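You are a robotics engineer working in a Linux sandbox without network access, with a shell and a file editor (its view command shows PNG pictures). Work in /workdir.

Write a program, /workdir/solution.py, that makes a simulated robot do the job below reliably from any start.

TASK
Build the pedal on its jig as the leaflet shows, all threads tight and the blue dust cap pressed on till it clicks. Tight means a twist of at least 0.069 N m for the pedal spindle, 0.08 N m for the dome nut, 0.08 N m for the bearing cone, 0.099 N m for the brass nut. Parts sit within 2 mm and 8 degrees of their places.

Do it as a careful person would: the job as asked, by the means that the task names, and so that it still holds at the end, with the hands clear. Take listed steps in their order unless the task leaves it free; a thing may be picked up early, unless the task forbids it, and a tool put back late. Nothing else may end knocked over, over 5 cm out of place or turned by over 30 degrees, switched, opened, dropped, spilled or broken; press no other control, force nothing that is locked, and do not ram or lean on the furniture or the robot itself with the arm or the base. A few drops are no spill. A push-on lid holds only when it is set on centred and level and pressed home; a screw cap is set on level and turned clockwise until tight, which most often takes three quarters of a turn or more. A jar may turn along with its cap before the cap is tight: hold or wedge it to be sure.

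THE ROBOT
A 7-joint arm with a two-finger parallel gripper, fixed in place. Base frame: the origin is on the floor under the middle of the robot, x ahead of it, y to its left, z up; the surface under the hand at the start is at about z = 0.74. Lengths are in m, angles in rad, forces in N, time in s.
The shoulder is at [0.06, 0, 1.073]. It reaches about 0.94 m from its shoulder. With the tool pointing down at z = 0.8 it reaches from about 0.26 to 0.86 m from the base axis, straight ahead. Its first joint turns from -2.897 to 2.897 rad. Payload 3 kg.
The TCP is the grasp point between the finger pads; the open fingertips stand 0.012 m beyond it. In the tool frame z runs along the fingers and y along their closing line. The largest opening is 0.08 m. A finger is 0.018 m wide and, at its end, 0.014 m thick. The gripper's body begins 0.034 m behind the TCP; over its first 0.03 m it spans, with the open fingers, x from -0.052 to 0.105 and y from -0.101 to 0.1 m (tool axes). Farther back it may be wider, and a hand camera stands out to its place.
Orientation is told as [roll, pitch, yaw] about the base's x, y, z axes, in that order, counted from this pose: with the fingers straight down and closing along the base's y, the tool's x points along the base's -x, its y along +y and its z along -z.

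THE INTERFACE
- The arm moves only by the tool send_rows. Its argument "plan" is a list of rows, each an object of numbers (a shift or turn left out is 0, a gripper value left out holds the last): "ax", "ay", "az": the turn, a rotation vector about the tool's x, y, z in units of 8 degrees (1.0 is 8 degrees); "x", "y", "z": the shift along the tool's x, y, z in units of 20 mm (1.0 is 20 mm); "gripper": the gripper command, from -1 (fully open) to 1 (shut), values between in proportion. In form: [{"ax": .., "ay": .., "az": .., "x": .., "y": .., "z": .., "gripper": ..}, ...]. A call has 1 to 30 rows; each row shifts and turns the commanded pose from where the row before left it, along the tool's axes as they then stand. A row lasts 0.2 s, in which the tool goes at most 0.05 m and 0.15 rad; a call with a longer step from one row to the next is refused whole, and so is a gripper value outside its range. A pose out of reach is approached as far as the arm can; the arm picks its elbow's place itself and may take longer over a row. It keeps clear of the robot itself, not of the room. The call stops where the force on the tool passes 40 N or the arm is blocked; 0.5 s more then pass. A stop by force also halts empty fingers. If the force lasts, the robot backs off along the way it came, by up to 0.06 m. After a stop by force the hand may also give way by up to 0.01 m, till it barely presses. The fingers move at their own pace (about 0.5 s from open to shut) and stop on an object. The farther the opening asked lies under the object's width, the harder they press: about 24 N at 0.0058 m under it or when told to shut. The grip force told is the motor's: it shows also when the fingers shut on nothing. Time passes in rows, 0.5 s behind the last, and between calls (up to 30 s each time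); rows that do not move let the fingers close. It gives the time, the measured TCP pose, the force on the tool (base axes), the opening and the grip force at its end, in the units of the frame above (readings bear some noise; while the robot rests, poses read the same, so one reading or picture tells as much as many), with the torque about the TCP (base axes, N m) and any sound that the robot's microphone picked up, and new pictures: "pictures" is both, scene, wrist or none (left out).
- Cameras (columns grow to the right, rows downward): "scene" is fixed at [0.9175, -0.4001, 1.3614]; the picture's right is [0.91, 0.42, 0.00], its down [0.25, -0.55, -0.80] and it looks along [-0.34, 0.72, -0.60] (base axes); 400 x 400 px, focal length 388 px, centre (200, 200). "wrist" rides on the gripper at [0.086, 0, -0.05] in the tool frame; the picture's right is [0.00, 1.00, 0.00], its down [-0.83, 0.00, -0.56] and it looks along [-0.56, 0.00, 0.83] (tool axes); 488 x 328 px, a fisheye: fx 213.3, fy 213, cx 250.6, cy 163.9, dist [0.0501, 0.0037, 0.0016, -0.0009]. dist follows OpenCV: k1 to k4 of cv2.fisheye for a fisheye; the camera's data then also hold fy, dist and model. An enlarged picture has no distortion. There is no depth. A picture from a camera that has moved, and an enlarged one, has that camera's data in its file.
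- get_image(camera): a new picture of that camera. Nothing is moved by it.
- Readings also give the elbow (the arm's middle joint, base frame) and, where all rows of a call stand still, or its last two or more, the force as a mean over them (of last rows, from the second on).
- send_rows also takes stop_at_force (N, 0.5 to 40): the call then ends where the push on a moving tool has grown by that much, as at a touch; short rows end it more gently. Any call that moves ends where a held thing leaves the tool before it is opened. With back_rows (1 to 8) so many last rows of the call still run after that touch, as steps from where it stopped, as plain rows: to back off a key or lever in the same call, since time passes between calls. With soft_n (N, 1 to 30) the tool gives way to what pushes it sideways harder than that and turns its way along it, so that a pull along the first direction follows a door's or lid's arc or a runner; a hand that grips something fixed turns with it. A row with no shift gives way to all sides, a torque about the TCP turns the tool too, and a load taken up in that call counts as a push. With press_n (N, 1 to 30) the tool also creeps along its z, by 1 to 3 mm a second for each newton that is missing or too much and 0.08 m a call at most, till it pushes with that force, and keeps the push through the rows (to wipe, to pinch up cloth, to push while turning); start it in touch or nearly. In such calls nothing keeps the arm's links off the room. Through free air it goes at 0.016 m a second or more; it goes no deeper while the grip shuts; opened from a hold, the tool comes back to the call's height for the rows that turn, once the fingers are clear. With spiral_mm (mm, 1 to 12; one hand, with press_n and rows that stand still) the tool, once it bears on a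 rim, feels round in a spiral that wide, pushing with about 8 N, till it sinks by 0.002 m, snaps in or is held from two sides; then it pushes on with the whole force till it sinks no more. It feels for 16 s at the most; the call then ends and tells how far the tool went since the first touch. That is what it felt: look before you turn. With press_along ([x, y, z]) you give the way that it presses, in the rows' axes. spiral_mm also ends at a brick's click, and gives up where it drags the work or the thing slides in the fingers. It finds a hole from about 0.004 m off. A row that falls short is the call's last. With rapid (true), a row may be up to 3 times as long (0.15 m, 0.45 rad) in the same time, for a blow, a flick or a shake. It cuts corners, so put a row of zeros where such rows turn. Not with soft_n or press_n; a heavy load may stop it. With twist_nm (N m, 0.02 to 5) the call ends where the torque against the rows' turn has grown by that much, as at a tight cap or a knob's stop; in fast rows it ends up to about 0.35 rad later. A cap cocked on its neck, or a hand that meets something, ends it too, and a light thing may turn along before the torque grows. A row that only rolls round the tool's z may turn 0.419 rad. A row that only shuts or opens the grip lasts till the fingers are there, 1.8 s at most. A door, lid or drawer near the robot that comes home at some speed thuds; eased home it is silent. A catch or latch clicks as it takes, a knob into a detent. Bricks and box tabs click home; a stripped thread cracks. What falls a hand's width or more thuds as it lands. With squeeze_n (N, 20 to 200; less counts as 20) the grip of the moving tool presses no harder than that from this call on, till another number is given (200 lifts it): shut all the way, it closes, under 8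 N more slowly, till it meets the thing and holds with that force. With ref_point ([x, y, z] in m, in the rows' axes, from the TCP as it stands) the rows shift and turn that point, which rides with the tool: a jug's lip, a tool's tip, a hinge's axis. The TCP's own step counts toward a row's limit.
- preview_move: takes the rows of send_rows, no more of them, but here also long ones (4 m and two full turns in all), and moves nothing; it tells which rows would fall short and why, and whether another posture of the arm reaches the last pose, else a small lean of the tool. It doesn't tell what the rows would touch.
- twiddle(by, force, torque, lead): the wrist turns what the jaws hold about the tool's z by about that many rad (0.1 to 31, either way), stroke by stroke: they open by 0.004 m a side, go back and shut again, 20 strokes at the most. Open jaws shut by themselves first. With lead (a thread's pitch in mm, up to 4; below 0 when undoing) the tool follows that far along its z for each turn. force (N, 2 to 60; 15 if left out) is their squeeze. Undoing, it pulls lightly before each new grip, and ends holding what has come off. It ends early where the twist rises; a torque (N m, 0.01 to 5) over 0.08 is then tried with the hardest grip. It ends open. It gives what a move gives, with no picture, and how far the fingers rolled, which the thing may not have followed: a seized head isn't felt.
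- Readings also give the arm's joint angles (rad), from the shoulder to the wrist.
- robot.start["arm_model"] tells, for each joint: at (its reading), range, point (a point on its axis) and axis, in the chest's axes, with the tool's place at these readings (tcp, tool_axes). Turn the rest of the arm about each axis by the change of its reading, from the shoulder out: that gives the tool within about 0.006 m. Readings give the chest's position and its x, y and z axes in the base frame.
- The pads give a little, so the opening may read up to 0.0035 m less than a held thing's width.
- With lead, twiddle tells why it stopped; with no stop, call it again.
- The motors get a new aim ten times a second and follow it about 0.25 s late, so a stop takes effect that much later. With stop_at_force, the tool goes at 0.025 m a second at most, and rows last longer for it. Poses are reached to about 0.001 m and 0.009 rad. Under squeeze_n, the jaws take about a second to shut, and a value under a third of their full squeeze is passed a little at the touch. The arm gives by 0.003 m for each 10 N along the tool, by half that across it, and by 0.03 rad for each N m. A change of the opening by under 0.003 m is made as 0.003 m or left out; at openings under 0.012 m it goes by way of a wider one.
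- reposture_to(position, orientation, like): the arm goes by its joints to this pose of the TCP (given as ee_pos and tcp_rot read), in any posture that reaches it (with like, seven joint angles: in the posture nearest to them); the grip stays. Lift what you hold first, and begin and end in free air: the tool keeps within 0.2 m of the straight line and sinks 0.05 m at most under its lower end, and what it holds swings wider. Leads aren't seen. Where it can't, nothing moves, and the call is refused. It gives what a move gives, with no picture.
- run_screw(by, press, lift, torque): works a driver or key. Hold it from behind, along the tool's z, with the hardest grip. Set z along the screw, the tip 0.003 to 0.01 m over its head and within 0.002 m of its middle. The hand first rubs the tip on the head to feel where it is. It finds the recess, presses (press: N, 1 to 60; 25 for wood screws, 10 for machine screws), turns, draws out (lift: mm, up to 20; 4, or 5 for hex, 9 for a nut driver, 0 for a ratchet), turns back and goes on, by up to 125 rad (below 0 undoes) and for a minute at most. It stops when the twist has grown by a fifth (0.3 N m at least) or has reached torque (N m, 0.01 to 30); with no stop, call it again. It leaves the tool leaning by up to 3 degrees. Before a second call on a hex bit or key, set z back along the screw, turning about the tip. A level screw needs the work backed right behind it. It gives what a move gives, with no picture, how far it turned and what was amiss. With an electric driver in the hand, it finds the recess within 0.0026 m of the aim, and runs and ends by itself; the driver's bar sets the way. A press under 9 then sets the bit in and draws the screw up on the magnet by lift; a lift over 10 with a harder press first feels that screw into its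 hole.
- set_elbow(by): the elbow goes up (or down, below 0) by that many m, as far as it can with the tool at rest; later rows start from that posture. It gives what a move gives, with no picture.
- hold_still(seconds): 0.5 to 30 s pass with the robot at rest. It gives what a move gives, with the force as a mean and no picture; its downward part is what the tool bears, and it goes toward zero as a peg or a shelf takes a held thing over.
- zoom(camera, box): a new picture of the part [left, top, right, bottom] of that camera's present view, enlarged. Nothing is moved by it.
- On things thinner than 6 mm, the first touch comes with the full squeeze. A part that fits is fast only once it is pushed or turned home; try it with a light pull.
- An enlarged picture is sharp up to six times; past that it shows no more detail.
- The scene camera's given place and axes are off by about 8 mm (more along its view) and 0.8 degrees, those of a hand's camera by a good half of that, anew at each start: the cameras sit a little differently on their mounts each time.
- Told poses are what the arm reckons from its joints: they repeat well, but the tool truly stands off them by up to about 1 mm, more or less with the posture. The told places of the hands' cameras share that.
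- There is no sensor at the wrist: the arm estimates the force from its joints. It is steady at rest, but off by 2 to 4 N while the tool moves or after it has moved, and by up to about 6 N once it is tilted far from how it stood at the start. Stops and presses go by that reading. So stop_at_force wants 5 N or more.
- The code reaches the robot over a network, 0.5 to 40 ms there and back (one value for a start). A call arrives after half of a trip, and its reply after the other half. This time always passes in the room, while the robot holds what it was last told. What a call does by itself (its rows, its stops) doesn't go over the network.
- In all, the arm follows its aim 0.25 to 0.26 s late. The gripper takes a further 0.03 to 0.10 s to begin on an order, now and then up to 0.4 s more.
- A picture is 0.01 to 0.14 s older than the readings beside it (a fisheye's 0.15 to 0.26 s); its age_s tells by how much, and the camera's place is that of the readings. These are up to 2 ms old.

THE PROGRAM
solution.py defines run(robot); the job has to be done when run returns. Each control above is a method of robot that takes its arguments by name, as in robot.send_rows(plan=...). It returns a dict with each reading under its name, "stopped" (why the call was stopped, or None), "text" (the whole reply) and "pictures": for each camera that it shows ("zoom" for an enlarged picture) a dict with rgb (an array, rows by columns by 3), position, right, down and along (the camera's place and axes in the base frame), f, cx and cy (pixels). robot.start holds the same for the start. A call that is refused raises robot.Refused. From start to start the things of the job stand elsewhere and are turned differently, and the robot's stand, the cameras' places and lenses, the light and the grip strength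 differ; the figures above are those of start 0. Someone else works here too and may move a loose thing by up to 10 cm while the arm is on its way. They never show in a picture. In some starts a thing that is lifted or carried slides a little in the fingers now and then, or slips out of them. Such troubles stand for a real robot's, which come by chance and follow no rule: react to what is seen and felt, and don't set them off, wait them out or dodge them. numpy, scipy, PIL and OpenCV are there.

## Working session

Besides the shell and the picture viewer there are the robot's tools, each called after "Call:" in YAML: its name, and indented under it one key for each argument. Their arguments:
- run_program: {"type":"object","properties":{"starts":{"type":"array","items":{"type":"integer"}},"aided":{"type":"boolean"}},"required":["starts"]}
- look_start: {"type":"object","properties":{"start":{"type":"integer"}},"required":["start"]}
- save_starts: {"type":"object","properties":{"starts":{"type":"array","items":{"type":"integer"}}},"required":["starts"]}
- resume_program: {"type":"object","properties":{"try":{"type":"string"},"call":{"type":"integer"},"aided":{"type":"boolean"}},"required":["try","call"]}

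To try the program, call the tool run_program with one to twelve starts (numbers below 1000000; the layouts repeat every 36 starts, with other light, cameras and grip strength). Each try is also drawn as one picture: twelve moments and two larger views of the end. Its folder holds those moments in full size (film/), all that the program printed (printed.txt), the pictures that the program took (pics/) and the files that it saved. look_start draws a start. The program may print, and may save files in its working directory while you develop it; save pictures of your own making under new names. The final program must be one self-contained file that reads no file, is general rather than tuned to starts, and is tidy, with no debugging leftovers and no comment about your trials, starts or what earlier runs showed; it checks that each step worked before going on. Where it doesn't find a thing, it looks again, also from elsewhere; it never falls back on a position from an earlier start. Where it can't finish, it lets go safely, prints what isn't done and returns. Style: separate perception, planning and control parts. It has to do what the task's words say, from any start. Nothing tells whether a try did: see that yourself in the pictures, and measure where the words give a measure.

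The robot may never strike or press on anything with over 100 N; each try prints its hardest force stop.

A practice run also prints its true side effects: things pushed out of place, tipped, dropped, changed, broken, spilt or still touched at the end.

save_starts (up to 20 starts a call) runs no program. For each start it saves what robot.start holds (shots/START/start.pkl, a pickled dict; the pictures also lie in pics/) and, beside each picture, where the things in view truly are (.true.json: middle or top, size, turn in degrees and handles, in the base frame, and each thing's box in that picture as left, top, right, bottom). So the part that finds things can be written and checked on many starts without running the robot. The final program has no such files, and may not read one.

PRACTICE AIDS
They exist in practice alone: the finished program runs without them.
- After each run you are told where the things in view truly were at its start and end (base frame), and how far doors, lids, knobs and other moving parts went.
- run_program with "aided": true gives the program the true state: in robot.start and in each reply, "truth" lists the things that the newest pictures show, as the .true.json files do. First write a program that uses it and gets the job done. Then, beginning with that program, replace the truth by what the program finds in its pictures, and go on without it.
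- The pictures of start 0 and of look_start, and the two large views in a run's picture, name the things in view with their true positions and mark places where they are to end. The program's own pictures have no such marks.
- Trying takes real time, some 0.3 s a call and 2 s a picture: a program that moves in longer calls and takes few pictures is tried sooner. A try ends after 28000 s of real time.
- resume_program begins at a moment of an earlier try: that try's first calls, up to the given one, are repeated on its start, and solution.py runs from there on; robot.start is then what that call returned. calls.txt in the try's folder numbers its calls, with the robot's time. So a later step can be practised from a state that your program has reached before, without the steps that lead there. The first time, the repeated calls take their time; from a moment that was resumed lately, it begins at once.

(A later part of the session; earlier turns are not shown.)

View /workdir/m.png

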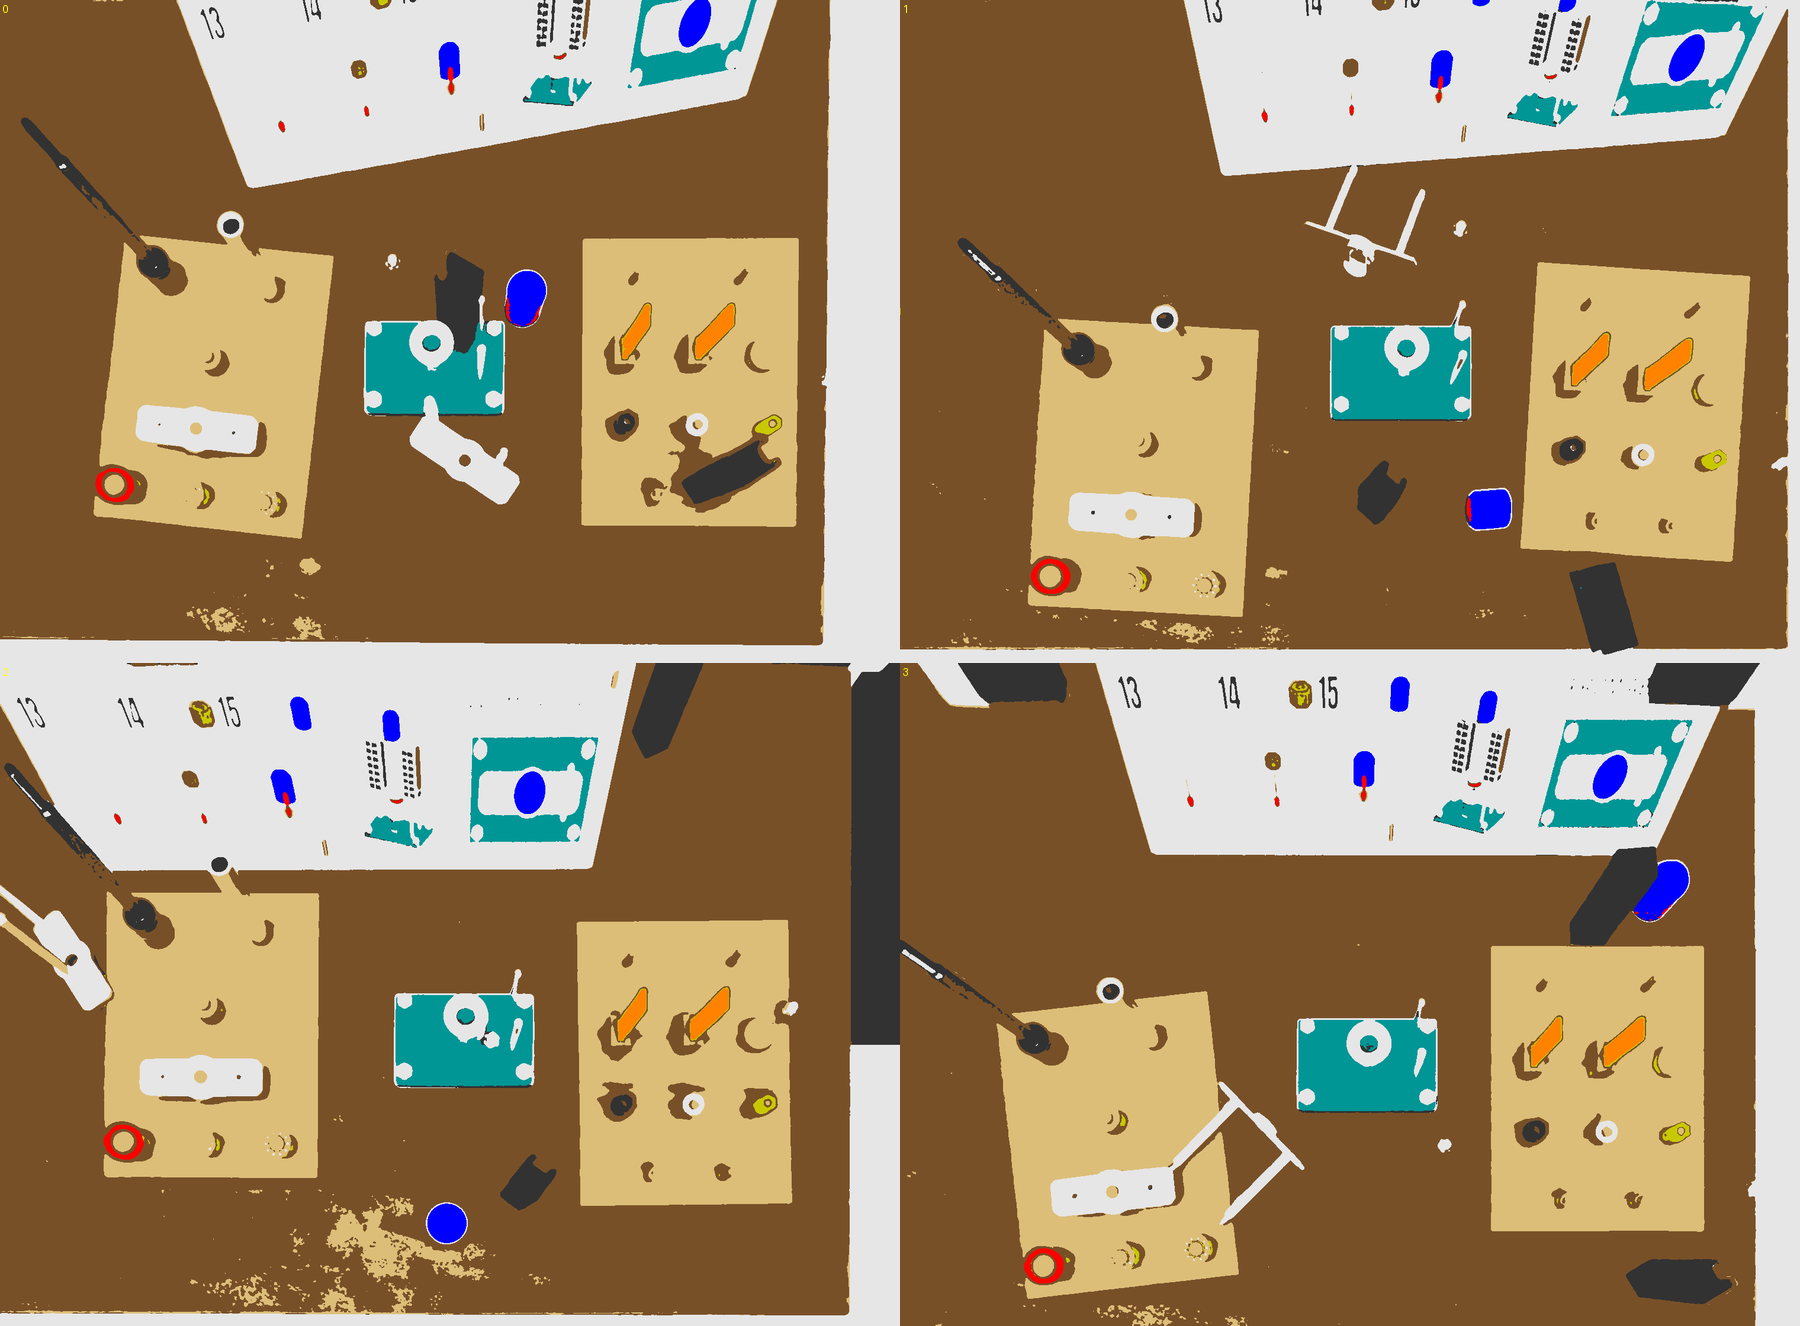

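```bash
cd /workdir; ls; ls src dev data | head -150; wc -l src/*.py
```

```text
__pycache__
data
dev
m.png
m2.png
pics
runs
shots
solution.py
src
start0
data:
a0.pkl
a1.pkl
a10.pkl
a11.pkl
a13.pkl
a3.pkl
a4.pkl
a5.pkl
a6.pkl
a7.pkl
a8.pkl
a9.pkl
c0.pkl
c1.pkl
c10.pkl
c11.pkl
c13.pkl
c3.pkl
c4.pkl
c5.pkl
c6.pkl
c7.pkl
c8.pkl
c9.pkl

dev:
__pycache__
a1.py
base.py
cal17.pkl
cal53.pkl
dimfit.py
e1.py
e2.py
e3.py
e4.py
e5.py
e6.py
e7.py
e8.py
fit1.py
fit10.py
fit2.py
fit3.py
fit4.py
fit5.py
fit6.py
fit7.py
fit8.py
fit9.py
l.sh
lib.py
mk.sh
mont.py
p.py
p_jig.pkl
p_jig2.pkl
s1.py
t1.py
t2.py
t3.py
t4.py
t5.py
t6.py
t7.py
tr.py
v17.py
views17.pkl
x.py

src:
00_geometry.py
10_shape.py
12_models.py
14_kinds.py
20_world.py
30_view.py
32_fit.py
34_search.py
40_kin.py
42_space.py
60_arm.py
  109 src/00_geometry.py
  163 src/10_shape.py
  136 src/12_models.py
   72 src/14_kinds.py
   40 src/20_world.py
  164 src/30_view.py
  216 src/32_fit.py
  130 src/34_search.py
   97 src/40_kin.py
   84 src/42_space.py
  104 src/60_arm.py
 1315 total
```

```bash
cd /workdir; cat src/00_geometry.py src/10_shape.py src/12_models.py
```

```text
"""Builds the block pedal on its jig.

The file has four parts: models (shapes of the parts, the fixtures and the hand), perception
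(model-based vision with the wrist camera), planning (kinematics, clearance, grasps) and
control (motions and the steps of the leaflet).
"""
import copy
import functools
import itertools
import math
from dataclasses import dataclass

import cv2
import numpy as np
from scipy import ndimage
from scipy.spatial import ConvexHull
from scipy.spatial.transform import Rotation

MM = 0.001
DEG = math.pi / 180
X, Y, Z = np.eye(3)


def unit(v):
    v = np.asarray(v, float)
    return v / np.maximum(np.linalg.norm(v, axis=-1, keepdims=True), 1e-12)


def wrap(angle, period=2 * math.pi):
    return (angle + period / 2) % period - period / 2


def rot(vector):
    """Rotation matrix of a rotation vector."""
    return cv2.Rodrigues(np.asarray(vector, float))[0]


def rotvec(matrix):
    return Rotation.from_matrix(matrix).as_rotvec()


def turn_onto(a, b):
    """The shortest rotation that takes direction a to direction b."""
    a, b = unit(a), unit(b)
    axis = np.cross(a, b)
    if np.linalg.norm(axis) < 1e-9:
        axis = np.cross(a, X if abs(a[0]) < 0.9 else Y)
    return rot(unit(axis) * math.atan2(np.linalg.norm(np.cross(a, b)), a @ b))


def heading(v):
    return math.atan2(v[1], v[0])


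def along(angle):
    return np.array([math.cos(angle), math.sin(angle), 0.0])


class Pose:
    """A rigid transform; `a @ b` chains two and `a(points)` maps points."""

    def __init__(self, p=(0, 0, 0), R=None):
        self.p = np.array(p, float)
        self.R = np.eye(3) if R is None else np.array(R, float)

    def __matmul__(self, other):
        return Pose(self.R @ other.p + self.p, self.R @ other.R)

    def __call__(self, points):
        return np.asarray(points) @ self.R.T + self.p

    def inv(self):
        return Pose(-self.R.T @ self.p, self.R.T)

    def shifted(self, by):
        return Pose(self.p + by, self.R)

    def turned(self, vector, about=None):
        """Turned by a rotation vector (outer axes) about a point, by default its origin."""
        about = self.p if about is None else about
        R = rot(vector)
        return Pose(about + R @ (self.p - about), R @ self.R)

    def toward(self, other, share):
        return Pose(self.p + share * (other.p - self.p), self.R @ rot(share * rotvec(self.R.T @ other.R)))

    def gap(self, other):
        """Distance and angle to another pose."""
        return np.linalg.norm(self.p - other.p), np.linalg.norm(rotvec(self.R.T @ other.R))

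    @property
    def yaw(self):
        return heading(self.R[:, 0])

    @property
    def tilt(self):
        return math.acos(np.clip(self.R[2, 2], -1, 1))


def upright(p, yaw=0.0):
    return Pose(p, rot(yaw * Z))


def between(start, end, step, turn):
    """Poses on the straight way to `end`, at most `step` and `turn` apart."""
    distance, angle = start.gap(end)
    n = max(1, math.ceil(max(distance / step, angle / turn) - 1e-9))
    return [start.toward(end, (i + 1) / n) for i in range(n)]

# ----------------------------------------------------------------------------------------------
# Models
# ----------------------------------------------------------------------------------------------

class Shape:
    """A solid made of convex pieces, with the edges that a camera can see on it.

    It is built in millimetres and kept in metres.
    """

    SIDES = 12

    def __init__(self, spacing=1.5):
        self.spacing = spacing
        self.pieces = []    # corner points and bounding planes of each convex piece
        self.edges = []     # point and tangent of each sample on a sharp edge
        self.limbs = []     # centre, radius, slope of each sample on a round surface's outline

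    def _count(self, length):
        return max(1, int(length / self.spacing + 0.63))

    def line(self, a, b):
        a, b = np.array(a, float), np.array(b, float)
        n = self._count(np.linalg.norm(b - a))
        self.edges += [(*(a + (b - a) * (i + 0.5) / n), *unit(b - a)) for i in range(n)]
        return self

    def outline(self, polygon, z):
        for a, b in zip(polygon, [*polygon[1:], polygon[0]]):
            self.line((*a, z), (*b, z))
        return self

    def circle(self, r, z, at=(0, 0), span=(0, 360)):
        n = max(8, self._count(r * (span[1] - span[0]) * DEG))
        for t in (span[0] + (span[1] - span[0]) * (np.arange(n) + 0.5) / n) * DEG:
            c, s = math.cos(t), math.sin(t)
            self.edges.append((at[0] + r * c, at[1] + r * s, z, -s, c, 0))
        return self

    def solid(self, lower, z0, upper, z1):
        """A convex piece between two anticlockwise polygons."""
        a = np.array([(*q, z0) for q in lower], float)
        b = np.array([(*q, z1) for q in upper], float)
        normals = unit(np.cross(np.roll(a, -1, 0) - a + np.roll(b, -1, 0) - b, b - a))
        planes = [(*n, n @ q) for n, q in zip(normals, a)] + [(0, 0, -1, -z0), (0, 0, 1, z1)]
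        self.pieces.append((np.vstack([a, b]), np.array(planes)))
        return self

    def prism(self, polygon, z0, z1, lower=True, upper=True, sides=True):
        self.solid(polygon, z0, polygon, z1)
        for wanted, z in ((lower, z0), (upper, z1)):
            if wanted:
                self.outline(polygon, z)
        if sides:
            for q in polygon:
                self.line((*q, z0), (*q, z1))
        return self

    def lathe(self, profile, at=(0, 0), rims=None):
        """A round solid from (radius, height) pairs; `rims` lists those that show as edges."""
        for (r0, z0), (r1, z1) in zip(profile, profile[1:]):
            if z1 > z0:
                self.solid(ngon(self.SIDES, r0, at), z0, ngon(self.SIDES, r1, at), z1)
                n = self._count(z1 - z0)
                self.limbs += [(*at, z0 + t * (z1 - z0), r0 + t * (r1 - r0), (r1 - r0) / (z1 - z0))
                               for t in (np.arange(n) + 0.5) / n]
        for i in range(len(profile)) if rims is None else rims:
            self.circle(*profile[i], at)
        return self

    def done(self, halo=-0.06):
        """Ends the building. The solid hides what lies within `halo` of it."""
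        self.edges = np.array(self.edges, float).reshape(-1, 6) * [MM, MM, MM, 1, 1, 1]
        self.limbs = np.array(self.limbs, float).reshape(-1, 5) * [MM, MM, MM, MM, 1]
        self.corners = [corners * MM for corners, _ in self.pieces]
        most = max(len(planes) for _, planes in self.pieces)
        self.planes = np.array([np.resize(planes, (most, 4)) for _, planes in self.pieces]) * [1, 1, 1, MM]
        points = np.vstack(self.corners + [self.edges[:, :3]])
        self.hull = points[ConvexHull(points).vertices]
        self.low, self.high = points.min(0), points.max(0)
        self.centre = (self.low + self.high) / 2
        self.radius = np.linalg.norm(self.hull - self.centre, axis=1).max()
        self.halo = halo * MM
        return self

    def skin(self):
        """Points spread over the solid's surface."""
        gap = max(2.5 * MM, self.radius / 25)
        points = []
        for corners in self.corners:
            lower, upper = np.split(corners, 2)
            rings = [lower + t * (upper - lower) for t in steps(np.abs(upper - lower).max(), gap)]
            middle = upper.mean(0)
            rings += [middle + t * (upper - middle) for t in steps(np.abs(upper - middle).max(), 1.6 * gap)]
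            for ring in rings:
                points += [a + np.outer(steps(np.linalg.norm(b - a), gap)[1:], b - a)
                           for a, b in zip(ring, np.roll(ring, -1, 0))]
        points = np.vstack(points)
        return points[np.unique(np.round(points / (0.6 * gap)), axis=0, return_index=True)[1]]

    def core(self):
        """Points spread evenly through the solid."""
        points = np.random.default_rng(0).uniform(self.low, self.high, (1500, 3))
        return points[self.distance(points) < 0][:60]

    def contour(self, eye):
        """Points and tangents of all edges and outlines, for an eye in the shape's frame."""
        points, tangents = [self.edges[:, :3]], [self.edges[:, 3:]]
        centre, r, slope = self.limbs[:, :3], self.limbs[:, 3], self.limbs[:, 4]
        to_eye = eye - centre
        cosine = (r + slope * to_eye[:, 2]) / np.maximum(np.hypot(to_eye[:, 0], to_eye[:, 1]), 1e-9)
        ok = np.abs(cosine) < 0.97
        for side in (1, -1):
            t = np.arctan2(to_eye[ok, 1], to_eye[ok, 0]) + side * np.arccos(cosine[ok])
            out = np.stack([np.cos(t), np.sin(t), 0 * t], 1)
            points.append(centre[ok] + r[ok, None] * out)
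            tangents.append(unit(slope[ok, None] * out + Z))
        return np.vstack(points), np.vstack(tangents)

    def hides(self, points, eye):
        """Which of the points (shape's frame) the solid hides from the eye."""
        normals, offsets = self.planes[..., :3].reshape(-1, 3), self.planes[..., 3].ravel() + self.halo
        start = (points @ normals.T - offsets).reshape(len(points), *self.planes.shape[:2])
        end = (normals @ eye - offsets).reshape(self.planes.shape[:2])
        with np.errstate(divide='ignore', invalid='ignore'):
            t = start / (start - end)
        enters = np.where(start > 0, np.where(end > 0, np.inf, t), 0).max(2)
        leaves = np.where((start <= 0) & (end > 0), t, 1).min(2)
        return (enters < leaves).any(1)

    def distance(self, points):
        """A lower bound of each point's distance to the solid; below 0 inside it."""
        heights = points @ self.planes[..., :3].reshape(-1, 3).T - self.planes[..., 3].ravel()
        return heights.reshape(len(points), *self.planes.shape[:2]).max(2).min(1)


def steps(length, gap):
    """Even shares from 0 to 1 of a length, at most `gap` apart."""
    return np.linspace(0, 1, 1 + max(1, math.ceil(length / gap - 1e-9)))


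def ngon(n, r, at=(0, 0), start=0.0):
    angles = start * DEG + 2 * math.pi * np.arange(n) / n
    return [(at[0] + r * math.cos(t), at[1] + r * math.sin(t)) for t in angles]


def hexagon(flats, at=(0, 0), start=30.0):
    return ngon(6, flats / math.sqrt(3), at, start)


def rect(x0, x1, y0, y1, cut=0.0):
    if not cut:
        return [(x0, y0), (x1, y0), (x1, y1), (x0, y1)]
    return [(x0, y0 + cut), (x0 + cut, y0), (x1 - cut, y0), (x1, y0 + cut),
            (x1, y1 - cut), (x1 - cut, y1), (x0 + cut, y1), (x0, y1 - cut)]


def box(w, d, at=(0, 0), cut=0.0):
    return rect(at[0] - w / 2, at[0] + w / 2, at[1] - d / 2, at[1] + d / 2, cut)


def plate_into(shape, z0, z1):
    """The outline that both end plates share."""
    half, side, cut, bulge = 48, 14.1, 4, 17
    shape.solid(box(96, 28.2, cut=cut), z0, box(96, 28.2, cut=cut), z1)
    shape.solid(ngon(12, bulge), z0, ngon(12, bulge), z1)
    meet, angle = math.sqrt(bulge ** 2 - side ** 2), math.asin(side / bulge) / DEG
    for z, k in itertools.product((z0, z1), (1, -1)):
        path = [(meet, -side), (half - cut, -side), (half, cut - side), (half, side - cut),
                (half - cut, side), (meet, side)]
        for a, b in zip(path, path[1:]):
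            shape.line((k * a[0], a[1], z), (k * b[0], b[1], z))
        shape.circle(bulge, z, span=(k * angle, k * (180 - angle))[::k])
    return shape


def ring_shape(outer, inner, z0, z1, spacing=1.0):
    return Shape(spacing).lathe([(outer, z0), (outer, z1)]).circle(inner, z0).circle(inner, z1)


def rod_plate_shape():
    shape = plate_into(Shape(), 4.5, 7).circle(5.8, 7).lathe([(13.4, 0), (13.4, 4.5)], rims=[0]).circle(12, 0)
    for x in (-30, 30):
        shape.prism(box(5.8, 5.8, (x, 0)), 7, 75.5, lower=False)
        shape.lathe([(2.95, 75.5), (2.95, 84.8), (2, 85.8)], (x, 0), rims=[2])
    return shape.done()


def cup_plate_shape():
    shape = plate_into(Shape(), 0, 2.5).lathe([(13.4, 2.5), (13.4, 5.8)], rims=[1]).circle(12.05, 5.8)
    for z in (0, 2.5):
        shape.circle(3.4, z, (-30, 0)).circle(3.4, z, (30, 0))
    return shape.circle(5.3, 0).done()


def block_shape():
    """The origin lies in the square hole, the slot is on the +x side and open at the top."""
    half = [(-11, -10.5), (-9.5, -12), (16.2, -12), (17.7, -10.5)]
    slot = [(17.7, -6), (15.7, -6), (15.7, -8.4), (11, -8.4)]
    mirrored = [(x, -y) for x, y in (half + slot)[::-1]]
    shape = Shape().prism(half + mirrored[4:], 0, 69.8, upper=False, sides=False)
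    shape.outline(half + slot + mirrored, 69.8).outline(box(6.8, 6.8), 0).outline(box(6.8, 6.8), 69.8)
    for x, y in rect(-10.3, 17, -11.8, 11.8):
        shape.line((x, y, 0), (x, y, 69.8))
    for y in (-6, 6):
        shape.line((17.7, y, 11.2), (17.7, y, 69.8))
    return shape.line((17.7, -6, 11.2), (17.7, 6, 11.2)).done()


def jig_shape():
    shape = Shape(2.0).solid(box(112, 74), 0, box(112, 74), 12)
    shape.lathe([(16, 12), (16, 32.3), (16, 46.3)], rims=[1, 2])
    for x, y in itertools.product((-48.8, 48.8), (-28.9, 28.9)):
        shape.prism(hexagon(10.3, (x, y)), 12, 14.4, lower=False, sides=False)
    for y in (-17.1, 17.1):
        shape.lathe([(2.45, 12), (2.45, 69.5), (0.8, 71.5)], (36, y), rims=[])
    return shape.done()


def finger_shape(side):
    """One finger in the tool's frame, with the jaws shut."""
    def across(x, near, far):
        return rect(-x, x, *sorted((side * near, side * far)))

    shape = Shape(0.7).solid(across(8.5, 0, 14.3), -5.5, across(8.4, 0, 14.3), 9.5)
    shape.solid(across(8.4, 0, 14.3), 9.5, across(6, 0, 13.5), 12)
    shape.solid(across(9.5, 13, 25), -22, across(8.8, 8, 15), -5.5)
    shape.solid(across(10.5, 9, 26), -36, across(9.5, 13, 25), -22)
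    for a, b in (((8.45, 9.37, -4.5), (8.45, 9.37, 8)), ((-8.25, 1, -5.5), (-8.25, 7, -5.5)),
                 ((7.4, 1, 10.85), (7.4, 11, 10.85)), ((8.45, 14.3, -4.5), (8.45, 14.3, 8)),
                 ((7, 8, -5.5), (-8, 8, -5.5))):
        shape.line(np.multiply(a, (1, side, 1)), np.multiply(b, (1, side, 1)))
    return shape.done(halo=0.5)


def hand_shape():
    """The hand without its fingers, in the tool's frame: palm, cable box, camera, boom and wrist."""
    shape = Shape().solid(box(56, 202), -100, box(52, 202), -34)
    shape.prism(rect(-52, -26, -24, 24), -97, -47)
    shape.solid(rect(74, 118, -22, 22), -63, rect(96, 104, -22, 22), -40)
    shape.solid(rect(84, 98, -22, 22), -87, rect(74, 118, -22, 22), -63)
    shape.prism(rect(26, 98, -14, 14), -112, -80)
    shape.prism(rect(-46, 46, -92, 46, cut=20), -145, -100)
    return shape.prism(ngon(8, 52), -270, -145).done()


def board_shape(pegs, holders=()):
    """A parts board. Each peg is its place and the radius and top of each of its steps."""
    shape = Shape(3.0).prism(box(174, 234), 0, 10, lower=False, sides=False)
    for at, *profile in pegs:
        for (r, top), foot in zip(profile, [10] + [top for _, top in profile]):
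            shape.lathe([(r, foot), (r, top)], at, rims=[1])
    for at in holders:
        shape.prism(box(15, 24, at), 10, 24, lower=False)
    return shape.done()


def leaflet_shape():
    """The leaflet on its stand; the origin is the middle of its lower edge and it leans toward +y."""
    shape = Shape(8.0).solid(rect(-210, 210, 0, 160), 0, rect(-210, 210, 135, 137), 265)
    corners = [(-210, 0, 0), (210, 0, 0), (210, 135, 265), (-210, 135, 265)]
    for a, b in zip(corners, corners[1:] + corners[:1]):
        shape.line(a, b)
    return shape.done()


def spindle_shape():
    profile = [(7, 0), (7, 12), (7.5, 12), (7.5, 19.7), (12.9, 19.7), (12.9, 21.2), (9.9, 21.2), (9.9, 25.4),
               (8.9, 26.4), (6, 26.4), (6, 29.8), (5.4, 30.6), (5.4, 105.1), (3.85, 106.7), (3.85, 127.3),
               (3.05, 128.9)]
    return Shape().lathe(profile, rims=[4, 5, 7, 8, 12, 15]).done()


def barrel_shape():
    shape = Shape().lathe([(8.5, 1.1), (8.5, 68.9)], rims=[]).circle(6, 1).circle(6, 69)
    for z in (0, 70):
        shape.circle(8.5, z).circle(7, z)
    return shape.done()


def cage_shape():
    """The brass ring, with three of its balls to rest on."""
    shape = ring_shape(10.8, 6.4, 1.25, 2.8)
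    for at in ngon(3, 8.5):
        shape.solid(ngon(4, 0.5, at), 0, ngon(4, 0.5, at), 4)
    return shape.done()


def dome_nut_shape():
    shape = Shape(0.7).prism(hexagon(11), 0, 8).circle(3.05, 0)
    return shape.lathe([(5.45, 8), (4.65, 10.2), (3.55, 12)], rims=[0, 2]).done()


def cone_shape():
    shape = Shape(1.0).lathe([(7, 0), (9.75, 2), (9.75, 4.5)]).prism(hexagon(15), 4.5, 12)
    return shape.circle(4.1, 12).circle(4.1, 0).done()
```

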